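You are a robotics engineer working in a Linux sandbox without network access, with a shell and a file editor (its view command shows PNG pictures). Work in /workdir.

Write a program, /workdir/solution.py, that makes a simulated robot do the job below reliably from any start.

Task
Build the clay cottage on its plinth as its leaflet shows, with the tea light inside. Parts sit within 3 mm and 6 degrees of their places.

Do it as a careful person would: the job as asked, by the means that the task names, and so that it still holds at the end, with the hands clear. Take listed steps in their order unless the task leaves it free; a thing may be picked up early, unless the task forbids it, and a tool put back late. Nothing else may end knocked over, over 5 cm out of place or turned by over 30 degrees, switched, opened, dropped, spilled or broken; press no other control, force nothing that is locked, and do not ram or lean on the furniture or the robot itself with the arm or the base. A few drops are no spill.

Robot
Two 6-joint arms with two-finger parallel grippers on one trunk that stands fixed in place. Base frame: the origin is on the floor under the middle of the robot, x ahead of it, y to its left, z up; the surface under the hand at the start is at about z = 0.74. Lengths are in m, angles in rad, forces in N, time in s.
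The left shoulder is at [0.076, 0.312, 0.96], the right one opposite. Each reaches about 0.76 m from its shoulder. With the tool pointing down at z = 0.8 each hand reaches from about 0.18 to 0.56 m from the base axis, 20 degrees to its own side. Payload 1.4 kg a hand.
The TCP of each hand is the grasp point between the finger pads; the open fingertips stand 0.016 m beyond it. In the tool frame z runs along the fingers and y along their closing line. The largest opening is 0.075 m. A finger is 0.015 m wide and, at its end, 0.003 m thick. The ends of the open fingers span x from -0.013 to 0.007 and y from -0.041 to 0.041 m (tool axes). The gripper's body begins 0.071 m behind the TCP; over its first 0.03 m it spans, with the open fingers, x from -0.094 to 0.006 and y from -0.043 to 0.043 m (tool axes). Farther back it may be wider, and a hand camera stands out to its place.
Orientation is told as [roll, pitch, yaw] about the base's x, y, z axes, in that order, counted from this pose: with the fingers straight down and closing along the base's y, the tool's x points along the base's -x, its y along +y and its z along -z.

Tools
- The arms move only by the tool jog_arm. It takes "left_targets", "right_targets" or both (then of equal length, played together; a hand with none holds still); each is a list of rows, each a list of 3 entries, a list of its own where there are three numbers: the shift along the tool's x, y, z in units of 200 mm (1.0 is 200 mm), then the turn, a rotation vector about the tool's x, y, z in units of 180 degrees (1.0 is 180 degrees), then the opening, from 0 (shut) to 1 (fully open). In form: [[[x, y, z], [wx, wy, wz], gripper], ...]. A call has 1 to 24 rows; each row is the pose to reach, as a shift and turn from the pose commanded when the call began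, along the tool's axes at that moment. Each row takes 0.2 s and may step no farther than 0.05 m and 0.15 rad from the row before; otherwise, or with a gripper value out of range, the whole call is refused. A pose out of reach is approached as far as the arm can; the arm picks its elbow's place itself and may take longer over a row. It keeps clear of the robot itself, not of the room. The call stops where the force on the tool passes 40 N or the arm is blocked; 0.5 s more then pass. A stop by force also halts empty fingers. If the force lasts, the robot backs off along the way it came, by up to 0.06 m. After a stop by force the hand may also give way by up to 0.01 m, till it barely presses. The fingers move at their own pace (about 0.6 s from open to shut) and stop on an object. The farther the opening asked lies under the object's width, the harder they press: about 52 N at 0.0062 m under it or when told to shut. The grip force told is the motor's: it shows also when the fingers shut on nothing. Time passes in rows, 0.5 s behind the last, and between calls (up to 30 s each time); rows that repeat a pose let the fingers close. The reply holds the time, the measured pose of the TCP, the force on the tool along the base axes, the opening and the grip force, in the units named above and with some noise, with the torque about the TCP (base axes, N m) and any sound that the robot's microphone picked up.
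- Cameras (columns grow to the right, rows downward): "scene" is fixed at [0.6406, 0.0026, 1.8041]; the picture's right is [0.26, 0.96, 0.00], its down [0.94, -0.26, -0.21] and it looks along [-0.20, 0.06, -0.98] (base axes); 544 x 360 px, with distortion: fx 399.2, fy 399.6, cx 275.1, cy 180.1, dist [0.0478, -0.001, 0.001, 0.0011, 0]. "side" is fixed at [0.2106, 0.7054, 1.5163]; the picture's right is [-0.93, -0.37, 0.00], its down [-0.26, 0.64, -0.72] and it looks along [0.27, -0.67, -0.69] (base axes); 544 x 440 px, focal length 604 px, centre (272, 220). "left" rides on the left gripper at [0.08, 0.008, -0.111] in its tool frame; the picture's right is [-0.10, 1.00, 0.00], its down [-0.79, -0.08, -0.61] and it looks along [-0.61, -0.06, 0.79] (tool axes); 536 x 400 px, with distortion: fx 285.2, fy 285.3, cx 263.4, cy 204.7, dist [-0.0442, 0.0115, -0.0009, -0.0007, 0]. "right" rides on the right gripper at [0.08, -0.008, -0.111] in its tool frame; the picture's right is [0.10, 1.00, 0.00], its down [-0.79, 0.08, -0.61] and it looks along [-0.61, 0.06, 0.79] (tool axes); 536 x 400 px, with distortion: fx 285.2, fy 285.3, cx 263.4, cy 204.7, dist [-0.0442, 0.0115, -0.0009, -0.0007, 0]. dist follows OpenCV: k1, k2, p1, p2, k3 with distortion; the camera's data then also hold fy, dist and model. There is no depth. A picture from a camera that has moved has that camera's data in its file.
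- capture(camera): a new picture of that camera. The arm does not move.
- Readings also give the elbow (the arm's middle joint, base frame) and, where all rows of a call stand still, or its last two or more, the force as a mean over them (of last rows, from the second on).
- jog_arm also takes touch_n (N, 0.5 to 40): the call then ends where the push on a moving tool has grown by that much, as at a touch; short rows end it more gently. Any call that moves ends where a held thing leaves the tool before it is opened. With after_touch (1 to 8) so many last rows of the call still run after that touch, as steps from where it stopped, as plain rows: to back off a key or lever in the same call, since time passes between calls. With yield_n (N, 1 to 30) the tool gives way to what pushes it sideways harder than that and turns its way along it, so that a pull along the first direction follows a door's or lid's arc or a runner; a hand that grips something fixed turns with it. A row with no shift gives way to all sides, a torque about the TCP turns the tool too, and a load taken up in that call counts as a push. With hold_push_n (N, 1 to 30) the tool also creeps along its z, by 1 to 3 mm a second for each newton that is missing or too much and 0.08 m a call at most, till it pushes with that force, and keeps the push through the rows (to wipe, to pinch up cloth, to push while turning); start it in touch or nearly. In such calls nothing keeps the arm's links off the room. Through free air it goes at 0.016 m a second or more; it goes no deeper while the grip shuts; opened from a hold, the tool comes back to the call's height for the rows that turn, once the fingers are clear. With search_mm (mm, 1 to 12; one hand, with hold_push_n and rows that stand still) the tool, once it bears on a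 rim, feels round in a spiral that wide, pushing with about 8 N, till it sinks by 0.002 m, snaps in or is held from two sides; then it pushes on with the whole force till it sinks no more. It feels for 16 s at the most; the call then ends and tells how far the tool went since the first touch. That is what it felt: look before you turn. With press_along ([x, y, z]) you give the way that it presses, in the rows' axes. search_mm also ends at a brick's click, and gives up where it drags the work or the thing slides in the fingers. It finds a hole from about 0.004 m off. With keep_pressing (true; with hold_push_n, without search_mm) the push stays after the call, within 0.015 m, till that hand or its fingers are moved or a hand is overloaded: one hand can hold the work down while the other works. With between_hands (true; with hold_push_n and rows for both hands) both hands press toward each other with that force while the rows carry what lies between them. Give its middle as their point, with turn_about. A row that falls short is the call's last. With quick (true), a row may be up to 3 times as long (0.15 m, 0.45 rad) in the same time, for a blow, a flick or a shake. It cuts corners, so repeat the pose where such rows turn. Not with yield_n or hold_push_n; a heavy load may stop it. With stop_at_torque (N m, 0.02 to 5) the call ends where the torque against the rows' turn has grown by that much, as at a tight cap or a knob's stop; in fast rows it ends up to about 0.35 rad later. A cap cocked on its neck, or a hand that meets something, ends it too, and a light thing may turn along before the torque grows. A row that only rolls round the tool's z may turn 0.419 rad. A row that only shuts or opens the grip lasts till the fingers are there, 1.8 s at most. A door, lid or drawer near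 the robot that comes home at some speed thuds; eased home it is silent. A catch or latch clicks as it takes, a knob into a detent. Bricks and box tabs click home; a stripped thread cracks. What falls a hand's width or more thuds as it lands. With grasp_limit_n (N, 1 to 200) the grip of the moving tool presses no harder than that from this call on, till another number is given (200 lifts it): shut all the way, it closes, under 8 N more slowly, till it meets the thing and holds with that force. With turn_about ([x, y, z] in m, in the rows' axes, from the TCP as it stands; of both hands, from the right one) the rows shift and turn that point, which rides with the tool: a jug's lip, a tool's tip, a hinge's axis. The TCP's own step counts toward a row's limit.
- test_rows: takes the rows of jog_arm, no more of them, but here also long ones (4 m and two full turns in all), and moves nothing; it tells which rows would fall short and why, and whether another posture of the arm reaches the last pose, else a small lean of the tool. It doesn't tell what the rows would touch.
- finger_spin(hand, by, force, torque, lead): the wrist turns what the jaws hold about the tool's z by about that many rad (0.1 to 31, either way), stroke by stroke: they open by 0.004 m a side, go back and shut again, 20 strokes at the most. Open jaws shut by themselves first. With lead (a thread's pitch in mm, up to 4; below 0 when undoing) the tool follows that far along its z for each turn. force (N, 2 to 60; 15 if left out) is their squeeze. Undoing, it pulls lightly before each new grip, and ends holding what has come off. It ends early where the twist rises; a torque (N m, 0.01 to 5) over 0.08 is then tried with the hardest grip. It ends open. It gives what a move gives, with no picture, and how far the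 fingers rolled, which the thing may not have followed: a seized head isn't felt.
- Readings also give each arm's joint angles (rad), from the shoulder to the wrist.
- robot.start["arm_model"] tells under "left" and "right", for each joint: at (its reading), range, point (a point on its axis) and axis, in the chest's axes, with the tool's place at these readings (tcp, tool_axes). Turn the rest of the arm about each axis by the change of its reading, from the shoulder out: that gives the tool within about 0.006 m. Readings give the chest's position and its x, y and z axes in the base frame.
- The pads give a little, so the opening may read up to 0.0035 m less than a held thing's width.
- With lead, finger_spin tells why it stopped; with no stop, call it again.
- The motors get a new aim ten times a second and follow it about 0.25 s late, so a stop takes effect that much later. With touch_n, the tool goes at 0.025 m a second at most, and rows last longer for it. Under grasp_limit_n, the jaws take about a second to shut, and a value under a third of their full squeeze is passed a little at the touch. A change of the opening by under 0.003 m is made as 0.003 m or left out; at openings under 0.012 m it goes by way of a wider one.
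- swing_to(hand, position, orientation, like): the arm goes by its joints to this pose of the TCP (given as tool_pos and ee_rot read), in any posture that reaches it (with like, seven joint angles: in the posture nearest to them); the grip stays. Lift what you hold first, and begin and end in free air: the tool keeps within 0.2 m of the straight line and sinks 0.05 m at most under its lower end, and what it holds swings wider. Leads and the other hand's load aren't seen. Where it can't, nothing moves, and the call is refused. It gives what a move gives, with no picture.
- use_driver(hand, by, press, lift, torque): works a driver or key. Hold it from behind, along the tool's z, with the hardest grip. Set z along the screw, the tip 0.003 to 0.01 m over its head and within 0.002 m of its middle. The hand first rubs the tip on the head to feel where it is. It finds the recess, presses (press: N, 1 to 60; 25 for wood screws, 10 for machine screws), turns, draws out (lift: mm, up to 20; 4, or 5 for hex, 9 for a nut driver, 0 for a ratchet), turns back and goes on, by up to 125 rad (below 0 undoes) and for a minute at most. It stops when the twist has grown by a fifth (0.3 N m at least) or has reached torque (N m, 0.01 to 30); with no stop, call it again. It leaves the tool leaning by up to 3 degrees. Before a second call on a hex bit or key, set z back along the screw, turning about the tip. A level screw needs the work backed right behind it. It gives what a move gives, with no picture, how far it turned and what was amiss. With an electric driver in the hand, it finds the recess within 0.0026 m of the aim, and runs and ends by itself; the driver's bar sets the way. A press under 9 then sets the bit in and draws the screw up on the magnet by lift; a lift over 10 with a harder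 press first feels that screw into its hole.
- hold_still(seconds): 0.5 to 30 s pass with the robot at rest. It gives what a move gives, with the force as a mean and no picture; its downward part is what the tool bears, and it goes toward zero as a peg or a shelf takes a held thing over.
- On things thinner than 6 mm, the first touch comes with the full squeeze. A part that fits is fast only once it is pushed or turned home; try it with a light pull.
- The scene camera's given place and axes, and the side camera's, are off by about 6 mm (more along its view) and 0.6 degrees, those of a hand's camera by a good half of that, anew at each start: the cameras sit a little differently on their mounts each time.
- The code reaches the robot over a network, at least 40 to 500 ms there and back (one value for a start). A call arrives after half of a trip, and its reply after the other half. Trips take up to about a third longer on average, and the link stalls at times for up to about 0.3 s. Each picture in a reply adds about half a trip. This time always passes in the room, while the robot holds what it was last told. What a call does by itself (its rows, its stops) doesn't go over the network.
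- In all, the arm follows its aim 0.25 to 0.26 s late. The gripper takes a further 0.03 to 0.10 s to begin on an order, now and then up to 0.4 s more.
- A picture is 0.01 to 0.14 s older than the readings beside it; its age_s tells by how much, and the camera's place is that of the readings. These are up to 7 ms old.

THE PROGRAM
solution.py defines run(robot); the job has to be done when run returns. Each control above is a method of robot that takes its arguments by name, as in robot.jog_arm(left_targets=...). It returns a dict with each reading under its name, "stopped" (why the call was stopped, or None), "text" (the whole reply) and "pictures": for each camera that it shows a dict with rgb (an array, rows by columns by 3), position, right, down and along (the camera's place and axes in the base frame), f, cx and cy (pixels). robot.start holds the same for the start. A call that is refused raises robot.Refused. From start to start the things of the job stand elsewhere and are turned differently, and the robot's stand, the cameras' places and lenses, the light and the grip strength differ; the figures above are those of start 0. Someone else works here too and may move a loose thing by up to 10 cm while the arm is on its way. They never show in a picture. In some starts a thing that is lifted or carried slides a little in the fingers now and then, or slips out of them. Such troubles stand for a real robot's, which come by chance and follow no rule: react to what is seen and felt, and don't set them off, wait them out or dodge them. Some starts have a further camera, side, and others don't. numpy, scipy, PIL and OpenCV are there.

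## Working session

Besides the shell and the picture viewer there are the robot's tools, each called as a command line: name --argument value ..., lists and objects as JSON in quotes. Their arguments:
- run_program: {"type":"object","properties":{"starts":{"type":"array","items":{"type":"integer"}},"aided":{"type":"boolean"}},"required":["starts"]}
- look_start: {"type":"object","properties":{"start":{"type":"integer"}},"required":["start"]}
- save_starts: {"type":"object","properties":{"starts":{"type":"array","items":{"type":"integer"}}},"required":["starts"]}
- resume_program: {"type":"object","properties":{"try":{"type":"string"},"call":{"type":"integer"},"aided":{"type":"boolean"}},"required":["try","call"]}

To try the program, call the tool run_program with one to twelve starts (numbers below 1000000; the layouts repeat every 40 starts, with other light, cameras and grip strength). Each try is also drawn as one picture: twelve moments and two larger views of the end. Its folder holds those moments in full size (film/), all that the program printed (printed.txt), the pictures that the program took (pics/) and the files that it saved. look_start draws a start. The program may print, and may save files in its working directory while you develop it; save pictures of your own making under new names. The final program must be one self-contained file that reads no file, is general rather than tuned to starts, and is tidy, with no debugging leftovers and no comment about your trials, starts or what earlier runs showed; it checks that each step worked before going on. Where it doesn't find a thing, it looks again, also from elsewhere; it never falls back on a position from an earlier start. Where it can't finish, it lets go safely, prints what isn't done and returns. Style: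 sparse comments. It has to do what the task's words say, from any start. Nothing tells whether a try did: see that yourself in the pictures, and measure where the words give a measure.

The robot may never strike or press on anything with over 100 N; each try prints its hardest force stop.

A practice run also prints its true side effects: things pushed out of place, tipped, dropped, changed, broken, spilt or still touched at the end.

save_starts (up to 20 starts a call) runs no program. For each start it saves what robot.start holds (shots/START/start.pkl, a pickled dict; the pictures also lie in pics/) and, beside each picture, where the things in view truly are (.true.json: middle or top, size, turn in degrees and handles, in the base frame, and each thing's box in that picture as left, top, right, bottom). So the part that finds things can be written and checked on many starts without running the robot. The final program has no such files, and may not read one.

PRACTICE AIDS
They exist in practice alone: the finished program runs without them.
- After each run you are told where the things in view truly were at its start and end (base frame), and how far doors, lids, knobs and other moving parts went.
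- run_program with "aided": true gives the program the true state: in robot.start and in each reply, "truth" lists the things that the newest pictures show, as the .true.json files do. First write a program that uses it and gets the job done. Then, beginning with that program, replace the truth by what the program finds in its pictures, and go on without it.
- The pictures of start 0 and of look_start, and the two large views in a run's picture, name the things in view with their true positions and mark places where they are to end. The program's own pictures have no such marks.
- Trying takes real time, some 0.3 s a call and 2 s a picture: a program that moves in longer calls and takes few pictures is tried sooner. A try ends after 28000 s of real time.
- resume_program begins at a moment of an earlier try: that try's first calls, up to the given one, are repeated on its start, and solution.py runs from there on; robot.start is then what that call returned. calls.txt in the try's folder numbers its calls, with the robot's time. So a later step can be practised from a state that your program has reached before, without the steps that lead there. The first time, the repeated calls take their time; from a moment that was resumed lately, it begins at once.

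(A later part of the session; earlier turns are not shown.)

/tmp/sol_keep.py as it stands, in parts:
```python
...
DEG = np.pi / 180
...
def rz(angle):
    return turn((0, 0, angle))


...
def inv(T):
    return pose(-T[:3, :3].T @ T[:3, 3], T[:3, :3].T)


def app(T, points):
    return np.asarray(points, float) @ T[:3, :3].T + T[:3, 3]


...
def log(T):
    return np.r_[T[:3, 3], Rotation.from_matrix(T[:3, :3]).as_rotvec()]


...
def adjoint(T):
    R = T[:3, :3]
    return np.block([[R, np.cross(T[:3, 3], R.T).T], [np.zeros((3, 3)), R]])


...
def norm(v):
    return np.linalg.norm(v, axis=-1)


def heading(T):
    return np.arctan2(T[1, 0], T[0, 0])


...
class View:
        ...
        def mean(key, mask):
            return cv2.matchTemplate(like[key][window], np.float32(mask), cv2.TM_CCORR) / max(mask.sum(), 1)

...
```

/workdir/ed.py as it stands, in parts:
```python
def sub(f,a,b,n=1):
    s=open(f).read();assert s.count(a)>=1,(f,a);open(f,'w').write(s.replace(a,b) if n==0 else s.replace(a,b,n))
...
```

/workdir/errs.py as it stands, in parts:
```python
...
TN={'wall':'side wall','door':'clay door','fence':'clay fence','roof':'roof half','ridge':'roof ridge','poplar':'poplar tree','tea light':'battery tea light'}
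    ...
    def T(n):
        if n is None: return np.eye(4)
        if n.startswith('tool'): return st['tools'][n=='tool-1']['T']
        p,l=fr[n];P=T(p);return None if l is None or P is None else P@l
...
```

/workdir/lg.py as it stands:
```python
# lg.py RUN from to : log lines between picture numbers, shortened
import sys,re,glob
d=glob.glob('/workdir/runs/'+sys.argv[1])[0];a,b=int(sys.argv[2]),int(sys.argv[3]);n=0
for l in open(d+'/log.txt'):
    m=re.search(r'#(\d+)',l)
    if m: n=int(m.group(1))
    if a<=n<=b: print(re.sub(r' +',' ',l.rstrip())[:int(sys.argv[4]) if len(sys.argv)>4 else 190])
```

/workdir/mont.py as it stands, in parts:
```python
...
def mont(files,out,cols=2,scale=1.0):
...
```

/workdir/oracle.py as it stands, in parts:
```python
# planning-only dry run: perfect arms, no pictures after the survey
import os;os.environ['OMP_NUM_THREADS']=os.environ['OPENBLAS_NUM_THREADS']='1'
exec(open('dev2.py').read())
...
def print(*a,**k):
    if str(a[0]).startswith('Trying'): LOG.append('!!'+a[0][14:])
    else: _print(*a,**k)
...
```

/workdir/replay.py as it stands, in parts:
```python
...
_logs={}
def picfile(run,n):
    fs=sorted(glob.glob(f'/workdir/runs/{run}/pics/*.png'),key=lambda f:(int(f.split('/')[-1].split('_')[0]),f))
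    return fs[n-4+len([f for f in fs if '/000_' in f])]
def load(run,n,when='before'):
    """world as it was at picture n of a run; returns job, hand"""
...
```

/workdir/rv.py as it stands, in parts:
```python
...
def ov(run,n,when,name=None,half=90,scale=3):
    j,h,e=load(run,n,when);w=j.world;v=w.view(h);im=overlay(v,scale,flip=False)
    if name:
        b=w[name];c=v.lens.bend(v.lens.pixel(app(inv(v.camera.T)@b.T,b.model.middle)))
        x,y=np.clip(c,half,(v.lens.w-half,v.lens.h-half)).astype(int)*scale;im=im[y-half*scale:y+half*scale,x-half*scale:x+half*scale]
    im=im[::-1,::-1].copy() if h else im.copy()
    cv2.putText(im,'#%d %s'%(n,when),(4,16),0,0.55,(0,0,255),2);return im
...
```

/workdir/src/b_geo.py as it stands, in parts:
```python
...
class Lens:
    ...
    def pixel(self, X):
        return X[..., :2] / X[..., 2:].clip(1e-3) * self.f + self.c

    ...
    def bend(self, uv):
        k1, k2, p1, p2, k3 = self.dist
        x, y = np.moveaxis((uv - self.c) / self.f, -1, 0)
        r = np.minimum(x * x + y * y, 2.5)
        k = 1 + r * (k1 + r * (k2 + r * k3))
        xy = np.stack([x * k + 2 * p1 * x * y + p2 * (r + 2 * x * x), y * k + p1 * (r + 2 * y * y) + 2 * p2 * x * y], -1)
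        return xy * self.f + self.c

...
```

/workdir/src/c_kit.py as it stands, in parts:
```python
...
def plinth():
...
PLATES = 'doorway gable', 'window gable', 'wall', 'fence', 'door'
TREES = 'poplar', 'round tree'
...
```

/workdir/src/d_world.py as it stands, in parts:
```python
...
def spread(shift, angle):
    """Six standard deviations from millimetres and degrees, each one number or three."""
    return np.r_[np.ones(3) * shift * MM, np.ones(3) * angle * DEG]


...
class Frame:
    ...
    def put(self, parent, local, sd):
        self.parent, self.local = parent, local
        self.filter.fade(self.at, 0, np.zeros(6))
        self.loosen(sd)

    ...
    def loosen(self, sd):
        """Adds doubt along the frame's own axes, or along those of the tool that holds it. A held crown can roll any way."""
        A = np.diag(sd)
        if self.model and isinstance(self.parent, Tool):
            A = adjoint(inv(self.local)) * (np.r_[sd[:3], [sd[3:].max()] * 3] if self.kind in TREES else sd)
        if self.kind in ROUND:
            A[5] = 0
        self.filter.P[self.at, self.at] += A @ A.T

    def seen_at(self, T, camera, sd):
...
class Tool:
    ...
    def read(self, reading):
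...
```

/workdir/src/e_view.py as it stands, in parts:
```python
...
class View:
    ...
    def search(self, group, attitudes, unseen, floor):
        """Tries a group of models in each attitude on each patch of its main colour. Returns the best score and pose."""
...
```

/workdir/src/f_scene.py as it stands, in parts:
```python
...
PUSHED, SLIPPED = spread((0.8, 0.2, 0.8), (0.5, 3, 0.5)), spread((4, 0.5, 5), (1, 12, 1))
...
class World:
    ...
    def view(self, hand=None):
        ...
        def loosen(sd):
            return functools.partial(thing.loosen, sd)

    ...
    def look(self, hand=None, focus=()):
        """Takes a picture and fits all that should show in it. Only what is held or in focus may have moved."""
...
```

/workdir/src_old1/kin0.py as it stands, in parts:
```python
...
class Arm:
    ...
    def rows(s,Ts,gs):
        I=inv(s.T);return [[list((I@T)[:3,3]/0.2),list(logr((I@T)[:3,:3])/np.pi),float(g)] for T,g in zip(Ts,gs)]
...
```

```bash
cd /workdir && python lg.py 027_start57 84 120 200 | grep -v "#" | cut -c1-260; echo; python lg.py 027_start64 58 82 200 | cut -c1-220
```

```text
 571 SHUT w1 [ 0.2 -0.9 -0.4] [-0.4 0.4 1.9]
 571 gripped 7.0 of 8.0
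 574 PLACE wall 1 in hand [2.6 0.8 1.3 -0.1 -0.2 -3.6] pitch 30
 582 INSERT wall 1 68
 592 FEEL w1 0/1/8 (-5.7 2.3 69.4 t8.2 l-0.9) (1.1 0.5 55.7 t8.1 l-0.0) (0.9 0.6 43.6 t0.0 l-0.0) seen (0.8 0.7 44.0 t-0.0 l0.1) pl 0.2
 592 IN w1 68 1
 592 INSERT wall 1 12
 607 FEEL w1 0/-1/8 (0.3 -2.2 11.8 t-0.1 l7.9) (-0.1 0.8 6.1 t0.1 l7.7) (0.3 -2.9 7.8 t0.1 l0.5) seen (-0.6 -3.1 7.6 t0.2 l0.6) pl 0.1
 622 FEEL w1 0/1/8 (-0.9 -3.1 10.6 t-0.0 l8.0) (0.6 3.2 6.1 t-0.3 l7.6) (-0.2 1.8 7.6 t0.7 l-0.2) seen (-0.9 1.5 7.6 t0.9 l-0.2) pl 0.1
 637 FEEL w1 0/-1/8 (0.4 -0.9 10.8 t0.1 l7.4) (-0.2 1.1 5.6 t0.2 l7.7) (0.3 -2.8 7.1 t0.2 l0.9) seen (-0.7 -3.1 7.5 t0.4 l0.9) pl 0.1
 652 FEEL w1 0/1/8 (-0.8 -3.0 10.9 t-0.4 l8.2) (0.9 3.5 6.0 t-0.2 l7.5) (-0.1 1.4 8.2 t0.4 l-0.1) seen (-0.9 1.0 7.7 t0.5 l-0.1) pl 0.1
 668 FEEL w1 0/-1/8 (-1.0 -2.4 11.1 t0.3 l8.0) (-0.6 1.6 5.3 t0.1 l7.7) (-0.8 -2.8 7.5 t-0.2 l0.8) seen (-1.0 -2.6 7.5 t-0.1 l0.6) pl 0.0
 683 FEEL w1 0/1/8 (-1.8 -3.4 11.5 t0.8 l8.5) (1.0 3.7 7.0 t0.2 l7.4) (-0.4 2.2 7.8 t0.5 l-0.3) seen (-1.4 1.9 7.7 t0.5 l-0.2) pl 0.1
 688 TROUBLE in insert the wall does not go into its place
 696 LOCATE plinth True
 704 found plinth [408. -1. 753.] -56
 704 LOCATE doorway gable True

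 416 #58 L to[0.3 -1.0 0.2 -0.1 0.0 0.2] lag[ 0.2 -0.7 2.6] PL:200/0.97/1.00 SB:120/0.98/1.00 gW:280/0.90/1.00
 419 SHUT gW [0.5 0.7 0.2] [-0. -0. -0.]
 419 gripped 7.3 of 8.0
 422 #59 L lag[-1.5 0.8 -3.9] PL:319/0.95/1.00 gW:194/0.76/0.99
 422 PLACE window gable in hand [0.3 0.7 -0.4 0.5 0.3 0.6] pitch 8
 427 #60 R at[-0.0 -2.5 95.7 -0.4 0.2 -0.2] PL:740/0.96/1.00 gW:269/0.54/1.00
 427 #61 L at[-0.2 -4.4 96.9 -0.4 0.6 -2.9] lag[-0.9 0.3 1.2] PL:443/0.88/1.00 gW:207/0.75/1.00 MOVED gW[-0.4 -1.5 0.5 -0.2 0.6 -2.8]
 434 #62 R at[-0.8 -0.4 23.4 -0.2 0.0 0.5] PL:702/0.94/1.00 gW:244/0.81/0.99
 434 #63 L at[-2.8 -0.8 25.3 -0.2 -0.0 1.3] lag[-1.1 -1.7 3.1] PL:353/0.86/1.00 gW:204/0.83/1.00 MOVED gW[-1.1 0.6 2.7 0.1 -0.2 1.0]
 434 INSERT window gable 12
 437 #64 R at[3.8 -1.4 14.5 -7.7 -4.9 0.3] PL:671/0.93/1.00 gW:309/0.85/0.99
 437 #65 L at[-0.1 0.1 23.5 -8.1 -5.4 1.1] lag[-0.7 -1.1 1.8] PL:326/0.82/1.00 gW:188/0.98/0.97 MOVED gW[-2.4 0.4 8.4 -0.6 -0.5 0.8]
 445 #66 R at[2.3 1.6 4.7 -7.7 -4.9 -0.1] PL:665/0.92/1.00 gW:305/0.76/0.98 MOVED gW[-2.4 0.2 -11.0 0.1 0.4 -0.1]
 445 #67 L at[3.6 0.1 6.8 -7.8 -5.1 0.2] lag[-2.8 -1.1 0.9] PL:359/0.83/1.00 gW:175/0.90/0.93 MOVED gW[2.0 -0.5 1.9 -0.2 -0.3 0.4]
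 445 FEEL gW 180/-1/13 (-0.1 -0.9 19.5 t5.4 l8.1) (-2.0 6.0 11.0 t4.9 l7.1) seen (-3.8 -0.3 2.9 t5.1 l7.8) pl 0.1
 450 #68 R at[-0.9 0.5 14.5 -7.5 4.5 0.1] PL:681/0.93/1.00 gW:294/0.79/0.98
 450 #69 L at[-1.5 -0.1 16.3 -7.5 4.4 0.2] lag[ 0.4 -0.2 1.7] PL:398/0.92/1.00 gW:217/0.87/0.96
 457 #70 R at[-0.1 14.3 11.1 -5.6 4.3 -0.2] PL:695/0.95/1.00 gW:300/0.79/0.99
 457 #71 L at[-0.4 13.5 13.3 -5.5 4.2 -0.0] lag[-2.1 -0.7 0.7] PL:421/0.86/1.00 gW:214/0.88/0.96
 457 FEEL gW 0/1/13 (-1.7 -0.2 12.9 t4.4 l7.5) (-1.4 15.3 8.7 t4.6 l5.5) seen (-0.6 13.3 10.1 t4.2 l5.5) pl 0.1
 457 TROUBLE in insert the window gable has missed its place
 468 LOCATE plinth True
 476 #72 R PL:671/0.94/1.00 MOVED gW[1.8 1.1 -1.6 0.9 0.6 -0.2]
 476 found plinth [326. 44. 753.] -75
 476 LOCATE doorway gable True
 486 #73 R at[-0.6 0.4 -0.2 0.1 0.3 0.3] PL:717/0.95/1.00 gD:329/0.89/0.87
 486 found doorway gable [306. 37. 746.] 105
 498 #74 R at[1.4 14.4 11.1 -4.7 4.5 -0.4] PL:363/0.96/1.00 gW:263/0.78/0.99 fen:175/0.53/0.95
 498 PLACE window gable in hand [0.0 -0.1 -0.0 -0.1 -0.1 -0.2] pitch 8
 501 #75 R at[-2.0 -3.2 96.2 -0.7 -0.1 0.1] PL:400/0.96/1.00 gW:272/0.62/0.99
 501 #76 L at[1.0 -4.3 96.2 -0.7 -3.0 -1.0] lag[ 0.7 -0.4 -2.1] PL:449/0.87/1.00 gW:205/0.90/1.00 MOVED gW[2.3 -1.3 -0.1 -0.4 -2.8 -1.2]
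 507 #77 R at[-1.0 1.0 22.9 0.2 0.2 0.3] PL:370/0.90/1.00 gW:223/0.72/0.98
 507 #78 L at[-1.5 0.3 23.8 0.3 0.1 0.9] lag[-0.1 -0.3 3.2] PL:317/0.90/1.00 gW:133/0.85/0.99
 507 INSERT window gable 12
 511 #79 R at[2.7 -0.9 15.9 -7.9 -4.5 0.0] PL:347/0.92/1.00 gW:311/0.76/0.98
 511 #80 L at[3.1 -1.1 17.1 -7.6 -4.7 0.3] lag[-0.4 -1.3 1.7] PL:386/0.89/1.00 gW:203/0.88/0.98
 527 #81 R at[-1.5 0.0 1.6 -0.3 1.7 0.1] PL:311/0.90/1.00 gW:177/0.70/0.96 MOVED gW[-1.8 0.1 -0.3 0.0 1.7 0.1]
 527 #82 L at[-2.5 -0.3 3.1 -0.3 2.2 0.5] lag[-0.2 1. 0.7] PL:314/0.84/1.00 gW:186/0.93/0.98
 527 FEEL gW 180/-1/13 (-3.3 -1.5 13.5 t4.7 l7.6) (-2.8 2.8 3.9 t4.8 l7.6) (-5.6 1.0 3.9 t5.7 l-0.1) (-0.3 0.3 4.1 t5.2 l-0.0) (-0.9 -1.0 1.7 t0.1 l0.3) seen (2.5 -0.6 4.5 t-2.2 l0.3) pl 0.2
```

```bash
cd /workdir && cat chain.py; cat tr.py; python tr.py 027_start57 "wall 1" 83 100 | cut -c1-200; python tr.py 027_start54 "wall 1" 75 90 | cut -c1-200
```

```text
# chain.py RUN part from to [seat_at] : replays looks, carrying one part's state along; compares with the truth
exec(open('/workdir/errs.py').read().split("if __name__")[0])
def chain(run,name,a,b,say=True):
    loc=None;pl=None;load(run,a);out=[]
    for e in _logs[run]:
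        pl=next((x for x in e['truth'] or [] if x['name']=='cottage plinth'),pl)
        if not a<=e['n']<=b: continue
        j,h,_=load(run,e['n'],'before');w=j.world;p=w[name];pn=getattr(p.parent,'name','tool')
        if loc is not None and loc[0]==pn:
            p.put(p.parent,loc[1],np.zeros(6));w.filter.P[p.at,p.at]=loc[2]
        elif pn=='tool': p.put(p.parent,p.local,spread((1, 0.3, 1), (0.6, 1.5, 0.6)))
        elif pn=='plinth': w.seat(p)
        v=w.look(h,[w[x] for x in e['focus'] if x]);loc=pn,p.local,w.filter.P[p.at,p.at].copy()
        t=[x for x in e['truth'] if x['name']==TN.get(name,name)];m=v.found[p]
        if t and m.edges:
            V=p.model.verts;c=app(p.T,(V.min(0)+V.max(0))/2);R=w.plinth.T[:3,:3]
            d=(R.T@(c-app(w.plinth.T,(0,0,-0.007)))-rz(pl['yaw']*DEG).T@(np.array(t[0]['centre'])-pl['centre']))*1e3
            tilt=np.arccos(R[:,2]@p.T[:3,2])/DEG;out.append((pn,d,tilt,t[0]['tilt']))
            if say: print(e['n'],e['side'][0],pn,'%d/%.2f'%(m.edges,m.fit),'err',d,'tilt %.1f true %d'%(tilt,t[0]['tilt']),j.seated(p) if pn=='plinth' else '')
    return out
if __name__=='__main__': chain(sys.argv[1],sys.argv[2],int(sys.argv[3]),int(sys.argv[4]))
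# tr.py RUN name from to : true centre of things over pictures
import pickle,sys,glob
S=pickle.load(open(glob.glob('/workdir/runs/'+sys.argv[1])[0]+'/log.pkl','rb'));last=None
for e in S:
    if int(sys.argv[3])<=e['n']<=int(sys.argv[4]):
        o=[(x['name'][:9],[round(v*1e3) for v in x['centre']],x['yaw'],x['tilt']) for x in e['truth'] or [] if any(k in x['name'] for k in sys.argv[2].split(','))]
        if o and o!=last: print(e['n'],*o);last=o
```

```bash
cd /workdir && cat > yaws.py <<'E'
# yaws.py RUN part from to : logged estimate against truth, in the plinth's frame
exec(open('/workdir/errs.py').read().split("if __name__")[0])
run,name,a,b=sys.argv[1],sys.argv[2],int(sys.argv[3]),int(sys.argv[4]);load(run,a);pl=None
for e in _logs[run]:
    pl=next((x for x in e['truth'] or [] if x['name']=='cottage plinth'),pl)
    if not a<=e['n']<=b: continue
    j,h,_=load(run,e['n'],'after');w=j.world;p=w[name]
    t=[x for x in e['truth'] if x['name']==TN.get(p.kind,p.kind)]
    if not t or not p.known: continue
    V=p.model.verts;c=app(p.T,(V.min(0)+V.max(0))/2);R=w.plinth.T[:3,:3];mine=R.T@(c-app(w.plinth.T,(0,0,-0.007)))
    t=min(t,key=lambda t:norm(mine-rz(pl['yaw']*DEG).T@(np.array(t['centre'])-pl['centre'])))
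    d=(mine-rz(pl['yaw']*DEG).T@(np.array(t['centre'])-pl['centre']))*1e3
    yaw=(heading(inv(w.plinth.T)@p.T)/DEG-(t['yaw']-pl['yaw'])+90)%180-90
    print(e['n'],e['side'][0],getattr(p.parent,'name','tool' if p.parent else None),'at',(mine*1e3).round(),'err',d.round(1),'yaw err %.1f tilt %.1f true %d'%(yaw,np.arccos(R[:,2]@p.T[:3,2])/DEG,t['tilt']))
E
python yaws.py 027_start57 "wall 1" 84 104; python yaws.py 027_start54 "wall 1" 75 90;python yaws.py 027_start64 "window gable" 58 71;  python lg.py 027_start57 84 96 200 | grep "#"
```

```text
84 l slotted board at [-190.  266.   27.] err [-1.  -2.6  0.7] yaw err 0.3 tilt 0.6 true 0
85 l slotted board at [-190.  267.   27.] err [-1.3 -2.2  0.6] yaw err 0.4 tilt 0.4 true 0
86 l slotted board at [-190.  266.   27.] err [-0.8 -2.7  0.7] yaw err 0.3 tilt 0.4 true 0
87 l tool at [-184.  268.  141.] err [ 1.5 -4.3  2.8] yaw err -2.9 tilt 7.9 true 8
88 r tool at [-36.  16. 135.] err [-0.4 -1.5 -0.3] yaw err -2.5 tilt 0.5 true 1
89 l tool at [-34.  16. 135.] err [ 0.9 -1.4  0.2] yaw err -3.8 tilt 0.1 true 1
90 r tool at [-36.  12. 103.] err [-1.3 -1.1 -0.2] yaw err -3.8 tilt 0.7 true 1
91 l tool at [-34.  13. 103.] err [ 0.7 -0.4  0.1] yaw err -3.9 tilt 0.4 true 1
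92 r tool at [-34.  12. 100.] err [-0.4 -0.9 -0.3] yaw err -3.8 tilt 8.3 true 8
93 l tool at [-33.  13. 100.] err [ 1.3  0.8 -0.4] yaw err -3.2 tilt 8.3 true 8
94 r tool at [-35.  11.  70.] err [-0.4 -0.5 -0.5] yaw err -2.7 tilt 0.6 true 1
95 l tool at [-33.  11.  71.] err [ 1.5  0.2 -0.5] yaw err -2.6 tilt 0.1 true 1
96 r tool at [-35.  11.  39.] err [ 1.3 -1.   0.4] yaw err -2.7 tilt 8.0 true 7
97 l tool at [-36.  12.  39.] err [ 1.1 -0.5 -0.4] yaw err -2.7 tilt 7.9 true 7
98 r tool at [-30.  12.  36.] err [ 2.5 -1.   1.6] yaw err -2.4 tilt 0.9 true 0
99 l tool at [-31.  12.  34.] err [ 1.2 -0.5  0.1] yaw err -2.3 tilt 0.6 true 0
100 r tool at [-33.  12.  38.] err [ 1.1 -1.2  0.1] yaw err -3.0 tilt 8.0 true 9
101 l tool at [-33.  13.  37.] err [ 0.6  0.1 -0.6] yaw err -2.9 tilt 8.0 true 9
102 r tool at [-33.  12.  34.] err [ 1.  -0.5  0.1] yaw err -2.5 tilt 0.8 true 1
103 l tool at [-33.  13.  34.] err [ 1.3 -0.2  0.1] yaw err -2.6 tilt 0.9 true 1
104 r tool at [-36.  11.  38.] err [ 0.9 -1.3  0.5] yaw err -3.1 tilt 7.7 true 7
75 l slotted board at [-248.  248.   27.] err [-1.2 -1.1  0.8] yaw err -0.1 tilt 0.2 true 0
76 l slotted board at [-248.  248.   27.] err [-1.1 -1.1  0.7] yaw err -0.1 tilt 0.2 true 0
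77 l tool at [-244.  248.  141.] err [ 2.8 -0.5  0.7] yaw err -3.4 tilt 0.3 true 0
78 r tool at [-36.   9. 138.] err [ 3.3 -3.3  0.5] yaw err -2.7 tilt 9.9 true 10
79 l tool at [-38.  10. 140.] err [ 1.2 -1.5  2.3] yaw err -4.6 tilt 8.8 true 10
80 r tool at [-37.  13. 103.] err [ 0.6 -0.9  1.2] yaw err -4.9 tilt 0.6 true 3
81 l tool at [-37.  14. 104.] err [ 0.5 -0.4  1.9] yaw err -5.2 tilt 0.3 true 3
82 r tool at [-36.  15.  98.] err [ 1.  -1.4  1. ] yaw err -5.0 tilt 8.2 true 11
83 l tool at [-36.  15.  98.] err [ 1.  -0.8  1.4] yaw err -5.1 tilt 8.2 true 11
84 r tool at [-37.  14.  71.] err [ 0.5 -0.7  0.5] yaw err -4.7 tilt 1.0 true 3
85 l tool at [-37.  14.  71.] err [ 0.6 -0.6  0.6] yaw err -5.0 tilt 0.6 true 3
86 r tool at [-36.  13.  40.] err [ 0.9 -0.4  1.2] yaw err -4.1 tilt 8.0 true 6
87 l tool at [-37.  14.  40.] err [-0.3 -0.2  0.7] yaw err -4.1 tilt 7.8 true 6
88 r tool at [-41.  14.  35.] err [-1.8  0.2 -0.3] yaw err -4.5 tilt 7.3 true 6
89 l tool at [-39.  14.  36.] err [0.2 0.4 0.9] yaw err -4.4 tilt 7.6 true 6
90 r tool at [-50.  14.  35.] err [-0.5 -0.4  0.4] yaw err -4.0 tilt 4.9 true 4
58 l slotted board at [-181.  127.   42.] err [-0.  -0.6  0.3] yaw err 0.0 tilt 0.3 true 0
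59 l tool at [-179.  124.  140.] err [ 0.2 -0.6 -0.1] yaw err 0.5 tilt 0.9 true 1
60 r tool at [  0.  42. 138.] err [-0.1  0.6 -1.3] yaw err 0.8 tilt 0.5 true 0
61 l tool at [  0.  41. 139.] err [ 0.  -1.2 -0.1] yaw err -1.9 tilt 0.7 true 0
62 r tool at [-1. 44. 65.] err [0.3 0.1 0.4] yaw err -1.5 tilt 0.2 true 0
63 l tool at [-3. 44. 67.] err [-1.7 -0.4  2.3] yaw err -0.7 tilt 0.2 true 0
64 r tool at [ 0. 49. 56.] err [-0.2 -0.   0.9] yaw err -1.4 tilt 9.2 true 9
65 l tool at [-4. 51. 65.] err [-4.5  1.7  9.9] yaw err -0.5 tilt 9.8 true 9
66 r tool at [-1. 52. 46.] err [-5.2  1.9 -0.8] yaw err 0.2 tilt 9.1 true 9
67 l tool at [-0. 51. 48.] err [-4.   0.4  1.2] yaw err 0.6 tilt 9.3 true 9
68 r tool at [ 2. 51. 56.] err [-3.3  1.2  0. ] yaw err -0.2 tilt 8.7 true 9
69 l tool at [ 2. 50. 58.] err [-4.   0.6  1.8] yaw err -0.1 tilt 8.7 true 9
70 r tool at [ 3. 63. 53.] err [-3.2  1.2 -0.2] yaw err -0.4 tilt 7.0 true 7
71 l tool at [ 3. 62. 55.] err [-3.7  0.4  2. ] yaw err -0.2 tilt 6.9 true 7
 565 #84 L to[-1.6 -1.5 -1.4 0.7 0.1 -0.6] lag[3. 0.4 4.8] SB:238/0.98/1.00 w1:209/0.79/0.64
 566 #85 L to[0.9 -1.2 -1.5 -0.2 0.1 0.3] lag[1.6 0.3 2.5] SB:238/0.97/1.00 w1:208/0.67/0.53
 568 #86 L to[0.3 -2.7 0.0 0.0 -0.1 -0.4] lag[ 1.4 -2.4 -2. ] SB:213/0.97/1.00 w1:208/0.83/0.41
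 574 #87 L lag[ 0.8 0.1 -2.8] w1:143/0.80/1.00 MOVED w1[2.7 0.8 2.6 -0.1 -0.2 -3.6]
 578 #88 R PL:635/0.95/1.00 w1:199/0.67/1.00 MOVED w1[-2.7 -0.0 -2.0 -0.1 0.4 0.2]
 578 #89 L lag[ 1.1 1.2 -2.9] PL:174/0.90/1.00 w1:85/0.66/0.97
 582 #90 R at[-0.1 -2.3 76.3 -0.7 -0.1 0.2] PL:642/0.95/1.00 w1:234/0.56/1.00
 582 #91 L at[-0.8 -0.2 76.6 -0.3 -0.2 0.1] lag[ 2.7 -0. 2.7] PL:163/0.92/1.00 w1:51/0.60/0.97
 585 #92 R at[-3.8 -0.2 73.5 0.0 8.3 0.2] PL:643/0.95/1.00 w1:218/0.75/1.00
 585 #93 L at[-5.4 1.9 73.4 0.9 8.2 0.7] lag[ 2. 0.2 -0.3] PL:104/0.99/1.00 w1:49/0.91/0.97
 592 #94 R at[1.2 -1.6 44.0 -0.4 0.4 0.3] PL:641/0.95/1.00 w1:197/0.73/1.00
 592 #95 L at[0.8 0.5 44.0 -0.1 -0.0 0.4] lag[ 0.9 -0.3 0.5] PL:192/0.97/1.00 w1:45/0.90/0.97
 596 #96 R at[1.0 2.5 13.2 8.0 -0.3 0.3] PL:611/0.95/1.00 w1:129/0.60/0.98
```

```bash
cd /workdir && cat > t.py <<'E'
import glob,re,numpy as np,collections
np.set_printoptions(precision=1,suppress=True,linewidth=200)
D=collections.defaultdict(list)
for f in glob.glob('runs/02[457]*/log.txt'):
    last=''
    for l in open(f):
        m=re.search(r'PLACE (.*?) in hand \[(.*?)\] pitch (-?\d+)',l)
        if m and 'gripped' in prev2: D[m.group(1).rstrip(' 12')].append((list(map(float,m.group(2).split())),f[5:17],m.group(3)))
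        prev2=last;last=l
for k,v in D.items():
    a=np.array([x[0] for x in v]);print('%-14s'%k,len(a),'med',np.median(a,0),'mad',1.48*np.median(abs(a-np.median(a,0)),0),'max',abs(a).max(0))
for k in 'wall','door','fence','doorway gable','window gable':
  for x in D[k]:
    if max(abs(x[0][3]),abs(x[0][5]))>1.5: print(k,x)
E
python t.py; cat rv.py; sed -n '/def explain/,/def /p;/def match/,/def explain/p' src/e_view.py
```

```text
roof           56 med [ 0.1  0.  -1.6  0.   0.2  0. ] mad [0.9 0.1 0.9 0.3 1.  0.3] max [2.5 2.1 5.7 0.5 1.8 1.4]
tea light      27 med [-0.2  0.  -0.6  0.   0.2  0. ] mad [0.4 1.  1.  0.3 0.3 0. ] max [1.9 2.  3.5 1.1 0.7 0. ]
window gable   30 med [ 0.2 -0.1 -1.6  0.   0.1  0.1] mad [1.3 0.7 1.8 0.6 0.3 0.3] max [ 2.4  1.1 10.1  0.9  0.8  0.6]
doorway gable  25 med [ 0.  -0.1 -1.3  0.1 -0.2  0.1] mad [0.9 0.6 1.8 0.4 0.3 0.3] max [2.3 1.3 4.1 0.7 2.7 0.7]
wall           49 med [ 1.2  0.  -0.4 -0.1 -0.6  0.1] mad [1.6 0.3 1.  0.3 0.6 0.1] max [3.8 1.7 2.9 0.7 2.1 3.6]
door           32 med [ 0.4  0.  -0.6 -0.1 -0.3 -0.2] mad [1.1 0.2 1.  0.3 0.8 0.1] max [3.2 0.3 2.7 0.5 1.9 0.8]
fence          24 med [-0.2  0.  -0.9  0.   0.3  0. ] mad [1.9 0.1 0.5 0.3 0.8 0.2] max [2.7 0.3 2.7 0.7 3.3 0.4]
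ridge          27 med [ 0.  -0.1 -1.   0.   0.   0. ] mad [0.  0.7 1.  0.1 0.1 0.1] max [0.2 2.7 3.2 0.3 0.4 0.3]
chimney        23 med [-0.9  0.1 -0.7  0.2  0.8  0. ] mad [1.3 0.3 0.7 0.4 0.3 0. ] max [3.3 1.2 4.4 1.9 2.3 0. ]
round tree     31 med [ 0.8  0.1 -1.1  0.  -0.1  0. ] mad [1.5 0.3 0.9 0.1 0.4 0. ] max [2.9 1.1 4.9 1.2 3.  0. ]
poplar         31 med [-0.2 -0.1 -0.4  0.4  0.4  0. ] mad [0.9 1.2 0.9 1.3 0.6 0. ] max [4.6 2.5 5.3 3.1 1.8 0. ]
wall ([-1.8, 1.7, -1.0, -0.2, 0.6, -3.5], '027_start49/', '30')
wall ([2.6, 0.8, 1.3, -0.1, -0.2, -3.6], '027_start57/', '30')
wall ([3.0, 1.3, -0.0, 0.1, -0.4, -3.2], '027_start54/', '29')
# rv.py RUN out when n1 n2 ... : overlays of the believed state (before/after) on pictures, cropped round the focus part
exec(open('/workdir/replay.py').read())
def ov(run,n,when,name=None,half=90,scale=3):
    j,h,e=load(run,n,when);w=j.world;v=w.view(h);im=overlay(v,scale,flip=False)
    if name:
        b=w[name];c=v.lens.bend(v.lens.pixel(app(inv(v.camera.T)@b.T,b.model.middle)))
        x,y=np.clip(c,half,(v.lens.w-half,v.lens.h-half)).astype(int)*scale;im=im[y-half*scale:y+half*scale,x-half*scale:x+half*scale]
    im=im[::-1,::-1].copy() if h else im.copy()
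    cv2.putText(im,'#%d %s'%(n,when),(4,16),0,0.55,(0,0,255),2);return im
if __name__=='__main__':
    run=glob.glob('/workdir/runs/'+sys.argv[1])[0].split('/')[-1]
    ims=[ov(run,int(n),sys.argv[3],sys.argv[4] if sys.argv[4]!='-' else None,scale=3 if sys.argv[4]!='-' else 2) for n in sys.argv[5:]]
    mont(ims,sys.argv[2],3 if sys.argv[4]!='-' else 2)
    def match(self, bodies):
        """Fits bodies to the picture: coarsely, one group after another, while their places are in doubt, then all at once."""
        before, rounds, drawn, lost = self.camera.filter.state(), collections.Counter(), set(), []
        while True:
            self.refresh()
            traces = [Trace(self, body) for body in bodies if body not in [trace.body for trace in lost] and self.pixels(body)]
            traces = [trace for trace in traces if len(trace.uv) >= 12]
            groups = collections.defaultdict(list)
            for trace in traces:
                if trace.reach > 7 and rounds[trace.body] < 2:
                    groups[trace.body.root].append(trace)
            if not groups:
                break
            group = max(groups.values(), key=lambda group: sum(trace.worth.sum() for trace in group))
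            rounds.update(trace.body for trace in group)
            agreeing = self.align(group, coarse=True)
            drawn.update(trace.body for trace in agreeing)
            lost += [] if agreeing else group
        if traces:
            self.align(traces)
        found = {trace.body: Match(len(trace.uv), trace.worth.sum(), trace.fit, *self.fill(trace.body)) for trace in traces + lost}
        misled = [body for body in drawn if body in found and not found[body].good]
        if misled:
            self.camera.filter.restore(before)
            found.update(self.match([body for body in bodies if body not in misled]))
        return found

    def explain(self, bodies, suspects, enough=0.8):
    def explain(self, bodies, suspects, enough=0.8):
        """Fits bodies, and tries for each suspect that fits poorly the changes that are given for it, each with the proof that it needs."""
        filter = self.camera.filter
        before = filter.state()
        best, after = self.match(bodies), filter.state()
        for group, changes in suspects:
            kept, bar = before, 0
            for proof, change in changes:
                matches = [best[body] for body in group if body in best]
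                worth = sum(match.worth for match in matches)
                if sum(match.edges for match in matches) < 20 or sum(match.worth * match.fit for match in matches) > enough * worth:
                    break
                filter.restore(before)
                change()
                changed, found = filter.state(), self.match(bodies)
                needed = proof * max(0.12 * worth, 6)
                if support(found) - needed > support(best) - bar:
                    best, after, kept, bar = found, filter.state(), changed, needed
            before = kept
        filter.restore(after)
        self.found.update(best)

    def pixels(self, body):
```

```bash
cd /workdir && cat > t.py <<'E'
exec(open('rv.py').read().split("if __name__")[0])
ims=[]
for run,n in ('027_start57',87),('027_start54',77):
    j,h,e=load(run,n,'before');v=j.world.view(h);b=j.world['wall 1']
    c=v.lens.bend(v.lens.pixel(app(inv(v.camera.T)@b.T,b.model.middle)));half=70;x,y=np.clip(c,half,(v.lens.w-half,v.lens.h-half)).astype(int)
    raw=cv2.imread(picfile(run,n))[y-half:y+half,x-half:x+half][::-1,::-1];ims.append(cv2.resize(raw,None,fx=4,fy=4,interpolation=cv2.INTER_CUBIC))
    ims+=[ov(run,n,w,'wall 1',70,4) for w in('before','after')]
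mont(ims,'v/a.png',3)
E
python t.py; sed -n '/^class Trace/,/^class View/p' src/e_view.py; sed -n '/def align/,/def match/p' src/e_view.py
```

```text
class Trace:
    """A body's edge samples in a picture. Twists are motions of the body along the camera's axes."""

    def __init__(self, view, body):
        self.view, self.body, self.twist, self.fit = view, body, np.zeros(6), 0.0
        i, self.normal, *self.sides, self.worth = view.outline(body)
        to_camera = inv(view.camera.T)
        self.X = app(to_camera @ body.T, body.model.points[i])
        self.uv = view.lens.pixel(self.X)
        self.D = adjoint(to_camera) @ (body.jacobian() - view.camera.jacobian())
        self.prior = self.D @ body.filter.P @ self.D.T
        J = self.motion(self.X)
        self.doubt = np.percentile(np.sqrt(((J @ self.prior) * J).sum(1).clip(0)), 90) if len(i) else 0
        self.reach = np.ceil(np.clip(3 * self.doubt + 1.5, 3, 45))

    def edges(self):
        offset, weight = self.view.crossings(self.uv, self.normal, self.reach, *self.sides)
        if self.body not in self.view.screens:
            weight = weight * ~self.view.lens.pick(self.view.hidden, self.uv[:, None] + offset[..., None] * self.normal[:, None])
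        return offset, weight

    def motion(self, X):
        """How far, in pixels, a twist moves the samples along their normals."""
        along = self.normal * self.view.lens.f
        g = np.c_[along / X[:, 2:], -(along * X[:, :2]).sum(1) / X[:, 2] ** 2]
        return np.c_[g, np.cross(X, g)]

    def expected(self):
        return ((self.view.lens.pixel(app(exp(self.twist), self.X)) - self.uv) * self.normal).sum(1)

    def votes(self, shifts, width):
        step = 1 + len(self.uv) // 200
        offset, weight, normal, worth = (values[::step] for values in (*self.edges, self.normal, self.worth))
        return (weight * np.exp(-0.5 * ((offset - (shifts @ normal.T)[..., None]) / width) ** 2)).max(2) @ worth * step

    def equations(self, width, expected=None):
        """The information and the pull of the edges that lie about where they are expected."""
        (offset, weight), now = self.edges, self.expected()
        odds = weight * np.exp(-0.5 * ((offset - (now if expected is None else expected)[:, None]) / width) ** 2)
        odds /= odds.sum(1, keepdims=True) + 0.08
        trust, J = odds.sum(1), self.motion(app(exp(self.twist), self.X))
        weighted = J.T * (trust * self.worth / (0.8 * width) ** 2)
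        return weighted @ J, weighted @ ((odds * offset).sum(1) / trust.clip(1e-9) - now + J @ self.twist)

    def softened(self, width, expected=None, coarse=False):
        """The same, allowing for the model's own errors."""
        information, pull = self.equations(width, expected)
        about = adjoint(pose(self.X.mean(0)))
        floor = about @ np.diag(np.square(spread(0.08, 0.08) * (1 + 3 * self.X[:, 2].mean()) * (4 if coarse else 1))) @ about.T
        soften = np.linalg.inv(np.eye(6) + information @ floor) / (6 if coarse else 1)
        return soften @ information, soften @ pull

    def judge(self, tolerance):
        offset, weight = self.edges
        self.fit = ((weight > 0.15) & (np.abs(offset - self.expected()[:, None]) < tolerance)).any(1) @ self.worth / self.worth.sum()
        if self.twist @ np.linalg.solve(self.prior + 1e-12 * np.eye(6), self.twist) > 45:
            self.fit = min(self.fit, 0.3)


class View:
    def align(self, traces, coarse=False):
        """Draws the models onto the picture's edges together. The filter is told of those that agree, which are returned."""
        filter, starts, widths = self.camera.filter, [None] * len(traces), [max(trace.doubt, 0.8) for trace in traces]
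        if coarse:
            reach = max(trace.reach for trace in traces)
            shifts, width = np.array(list(itertools.product(np.linspace(-reach, reach, 21), repeat=2))), max(reach / 8, 1.5)
            shift = shifts[np.argmax(sum(trace.votes(shifts, width) for trace in traces) * np.exp(-0.1 * (norm(shifts) / reach) ** 2))]
            starts, widths = [trace.normal @ shift for trace in traces], [1.5 * width] * len(traces)
        D = np.concatenate([trace.D for trace in traces])
        prior, finest = D @ filter.P @ D.T, 1.0 if coarse else 0.7
        for widths in np.geomspace(widths, finest, 9):
            informations, pulls = zip(*map(Trace.softened, traces, widths, starts))
            twists = prior @ np.linalg.solve(np.eye(len(D)) + block_diag(*informations) @ prior, np.concatenate(pulls))
            for trace, twist in zip(traces, twists.reshape(-1, 6)):
                trace.twist = twist
            starts = [None] * len(traces)
        for trace in traces:
            trace.judge(1.6 if coarse else 1.1)
        agreeing = [trace for trace in traces if trace.fit > (0.4 if coarse else 0.55)]
        if agreeing:
            informations, pulls = zip(*[trace.softened(finest, None, coarse) for trace in agreeing])
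            filter.update(np.concatenate([trace.D for trace in agreeing]), block_diag(*informations), np.concatenate(pulls))
        return agreeing

    def fill(self, body):
        """How many pixels the body should cover, and the share of them that have its colours."""
        here = cv2.erode(np.uint8(self.item == self.shown.index(body)), np.ones((3, 3))) > 0
        rows, columns = np.nonzero(here & (~self.hidden | (body in self.screens)) & (self.shade > 0.5))
        if not len(rows):
            return 0, 0.0
        few = np.s_[rows[::1 + len(rows) // 800], columns[::1 + len(rows) // 800]]
        return len(rows), np.mean(self.likeness(self.flat[few], self.mat[few], 1.5) > 0.25)

    def match(self, bodies):
```

View /workdir/v/a.png

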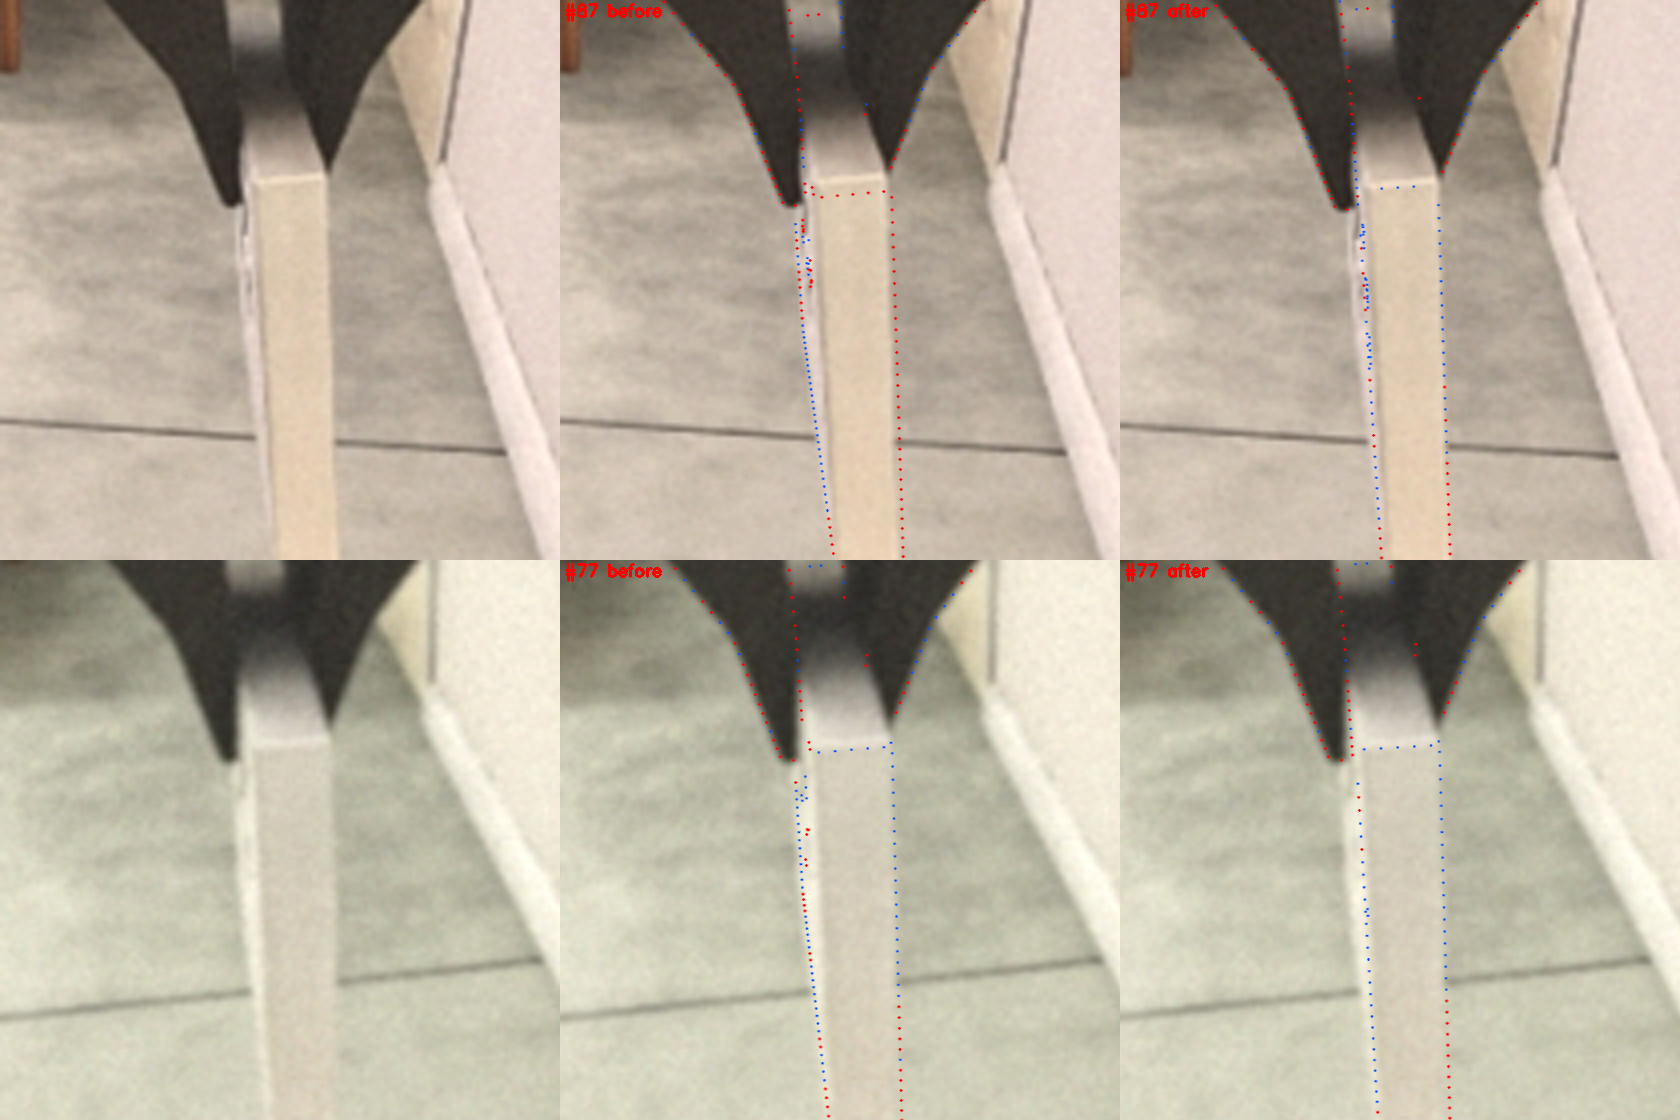

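```bash
cd /workdir && rm -rf src_old8 && cp -r src src_old8 && grep -n "PLATES\|TREES =\|ROUND =" src/c_kit.py && cat > t.py <<'E'
from ed import *
sub('d_world','''        """Adds doubt along the frame's own axes, or along those of the tool that holds it. A held crown can roll any way."""
        A = np.diag(sd)
        if self.model and isinstance(self.parent, Tool):
            A = adjoint(inv(self.local)) * (np.r_[sd[:3], [sd[3:].max()] * 3] if self.kind in TREES else sd)
''','''        """Adds doubt along the frame's own axes, or along those of the tool that holds it.

        A held crown can roll any way, whereas a plate stays flat on the pads."""
        A = np.diag(sd)
        if self.model and isinstance(self.parent, Tool):
            flat = (1, 0.5, 1, 0.3, 1, 0.3) if self.kind in PLATES else 1
            A = adjoint(inv(self.local)) * (np.r_[sd[:3], [sd[3:].max()] * 3] if self.kind in TREES else sd * flat)
''')
E
cat ed.py; python t.py; cat > chain2.py <<'E'
# chain2.py RUNS kinds : replays every held episode, compares with truth
import os;os.environ['OMP_NUM_THREADS']=os.environ['OPENBLAS_NUM_THREADS']='1'
exec(open('/workdir/errs.py').read().split("if __name__")[0])
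cv2.setNumThreads(1)
def err(w,p,e,pl):
    t=[x for x in e['truth'] if x['name']==TN.get(p.kind,p.kind)]
    if not t: return None
    V=p.model.verts;c=app(p.T,(V.min(0)+V.max(0))/2);R=w.plinth.T[:3,:3];mine=R.T@(c-app(w.plinth.T,(0,0,-0.007)))
    t=min(t,key=lambda t:norm(mine-rz(pl['yaw']*DEG).T@(np.array(t['centre'])-pl['centre'])))
    d=(mine-rz(pl['yaw']*DEG).T@(np.array(t['centre'])-pl['centre']))*1e3
    yaw=(heading(inv(w.plinth.T)@p.T)/DEG-(t['yaw']-pl['yaw'])+90)%180-90
    return np.r_[norm(d[:2]),abs(d[2]),abs(yaw)] if norm(mine)<0.13 and norm(d)<30 else None
tot=[]
for d in sorted(sum([glob.glob('/workdir/runs/'+a+'*') for a in sys.argv[1].split(',')],[])):
    run=d.split('/')[-1];load(run,20);pl=None;loc=None;rows=collections.defaultdict(list)
    for e in _logs[run]:
        pl=next((x for x in e['truth'] or [] if x['name']=='cottage plinth'),pl)
        name=next((h[1] for h in e['before']['hands'] if h[1]),None)
        if not name or not any(k in name for k in sys.argv[2].split(',')): loc=None;continue
        j,h,_=load(run,e['n'],'after');old=err(j.world,j.world[name],e,pl)
        j,h,_=load(run,e['n'],'before');w=j.world;p=w[name];was=w.filter.P[p.at,p.at].copy()
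        if loc is None: p.put(p.parent,p.local,spread((1, 0.3, 1), (0.6, 1.5, 0.6)))
        else:
            p.put(p.parent,loc[0],np.zeros(6));w.filter.P[p.at,p.at]=loc[1]
            if np.trace(was[3:,3:])>0.0005: p.loosen(PUSHED/2)
        w.look(h,[w[x] for x in e['focus'] if x]);loc=p.local,w.filter.P[p.at,p.at].copy()
        new=err(w,p,e,pl)
        if old is not None and new is not None: rows[name].append(np.r_[old,new])
    for k,v in rows.items(): print(run[4:],k,len(v),'rms',np.sqrt(np.mean(np.square(v),0)).round(1),'max',np.max(v,0).round(1),flush=True);tot+=v
    _logs.clear()
print(np.sqrt(np.mean(np.square(tot),0)).round(2).tolist())
E
(timeout 550 python chain2.py 027_start57,027_start64,027_start70 wall,gable > v/c1.txt 2>&1 &) ; timeout 550 python chain2.py 027_start54,027_start49,027_start71 wall,gable; cat v/c1.txt
```

```text
132:PLATES = 'doorway gable', 'window gable', 'wall', 'fence', 'door'
133:TREES = 'poplar', 'round tree'
134:ROUND = 'tea light', 'chimney', *TREES
def sub(f,a,b,n=1):
    s=open(f).read();assert s.count(a)>=1,(f,a);open(f,'w').write(s.replace(a,b) if n==0 else s.replace(a,b,n))
def cut(f,a,b,new):
    s=open(f).read();i=s.index(a);k=s.index(b,i) if b else len(s);open(f,'w').write(s[:i]+new+s[k:])
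start49 window gable 6 rms [1.6 0.3 0.5 1.8 0.5 0.5] max [2.4 0.6 0.7 2.6 0.8 0.7]
start49 doorway gable 6 rms [1.4 0.9 0.5 1.5 1.1 0.5] max [1.8 1.3 0.9 1.9 1.3 0.9]
start49 wall 2 10 rms [1.3 0.6 0.5 1.8 0.8 0.5] max [2.5 1.1 0.8 3.2 1.1 0.8]
start49 wall 1 10 rms [2.5 1.2 1.  2.8 1.3 1. ] max [4.3 1.7 3.1 4.8 2.  3.1]
start54 doorway gable 6 rms [0.7 0.3 0.3 0.5 0.7 0.3] max [1.1 0.6 0.4 0.7 1.2 0.4]
start54 window gable 6 rms [0.7 0.6 0.4 0.6 0.6 0.4] max [0.9 0.8 0.6 1.1 1.2 0.7]
start54 wall 1 29 rms [8.5 3.  3.  1.4 1.1 3. ] max [19.7  6.5  5.2  3.8  2.7  5.2]
start54 wall 2 10 rms [1.1 0.5 0.2 1.1 0.8 0.2] max [1.9 1.1 0.6 1.8 1.6 0.5]
start71 doorway gable 6 rms [1.  0.3 0.4 1.  0.4 0.4] max [1.3 0.5 0.6 1.3 0.7 0.6]
start71 window gable 6 rms [1.1 0.8 0.4 1.1 1.6 0.3] max [1.4 1.3 0.5 1.6 2.6 0.5]
start71 wall 1 10 rms [1.2 1.  0.4 1.2 1.  0.4] max [1.8 2.1 0.8 1.7 2.1 0.8]
start71 wall 2 10 rms [1.7 0.5 0.9 1.8 0.6 0.9] max [2.7 0.9 1.2 2.9 1.  1.2]
[4.43, 1.65, 1.61, 1.55, 0.97, 1.59]
start57 doorway gable 6 rms [0.7 0.9 0.3 0.8 1.1 0.3] max [1.1 1.4 0.5 1.1 1.6 0.5]
start57 window gable 6 rms [1.3 0.7 0.3 1.3 0.7 0.3] max [2.3 1.3 0.6 2.3 1.3 0.6]
start57 wall 1 44 rms [2.1 1.2 2.5 2.3 1.3 3.2] max [4.2 3.4 3.9 4.5 3.5 5.3]
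start57 wall 2 10 rms [1.9 1.  0.6 2.  1.  0.6] max [2.6 1.5 1.2 2.6 1.7 1.2]
start64 doorway gable 6 rms [1.2 0.9 0.5 1.1 0.8 0.5] max [1.8 1.2 1.  1.7 1.2 0.9]
start64 window gable 23 rms [3.1 2.3 0.6 3.3 2.  0.6] max [5.5 9.9 1.5 4.9 5.8 1.4]
start64 wall 1 10 rms [0.9 0.7 0.7 0.9 0.7 0.7] max [1.5 1.  1.2 1.4 1.  1.2]
start64 wall 2 10 rms [1.3 0.5 0.2 1.  0.6 0.2] max [2.1 1.3 0.3 1.7 1.  0.4]
start70 doorway gable 6 rms [1.  0.7 0.1 1.  0.7 0.1] max [1.8 1.3 0.1 1.8 1.4 0.2]
start70 window gable 6 rms [0.9 0.8 0.7 1.1 0.8 0.7] max [1.2 1.3 1.  1.4 1.2 1. ]
start70 wall 1 10 rms [1.2 0.5 0.6 1.1 0.6 0.4] max [2.  1.  0.9 1.8 1.  0.6]
start70 wall 2 10 rms [1.2 0.5 0.6 1.6 0.6 0.6] max [1.8 1.  1.1 2.2 0.9 1. ]
[1.89, 1.22, 1.45, 2.04, 1.2, 1.81]Traceback (most recent call last):
  File "/workdir/t.py", line 2, in <module>
    sub('d_world','''        """Adds doubt along the frame's own axes, or along those of the tool that holds it. A held crown can roll any way."""
    ~~~^^^^^^^^^^^^^^^^^^^^^^^^^^^^^^^^^^^^^^^^^^^^^^^^^^^^^^^^^^^^^^^^^^^^^^^^^^^^^^^^^^^^^^^^^^^^^^^^^^^^^^^^^^^^^^^^^^^^^^^^^^^^^^^^^^^^^^^^^^^
            A = np.diag(sd)
            ^^^^^^^^^^^^^^^
    ...<8 lines>...
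                A = adjoint(inv(self.local)) * (np.r_[sd[:3], [sd[3:].max()] * 3] if self.kind in TREES else sd * flat)
                ^^^^^^^^^^^^^^^^^^^^^^^^^^^^^^^^^^^^^^^^^^^^^^^^^^^^^^^^^^^^^^^^^^^^^^^^^^^^^^^^^^^^^^^^^^^^^^^^^^^^^^^
    ''')
    ^^^^
  File "/workdir/ed.py", line 2, in sub
    s=open(f).read();assert s.count(a)>=1,(f,a);open(f,'w').write(s.replace(a,b) if n==0 else s.replace(a,b,n))
      ~~~~^^^
FileNotFoundError: [Errno 2] No such file or directory: 'd_world'
```

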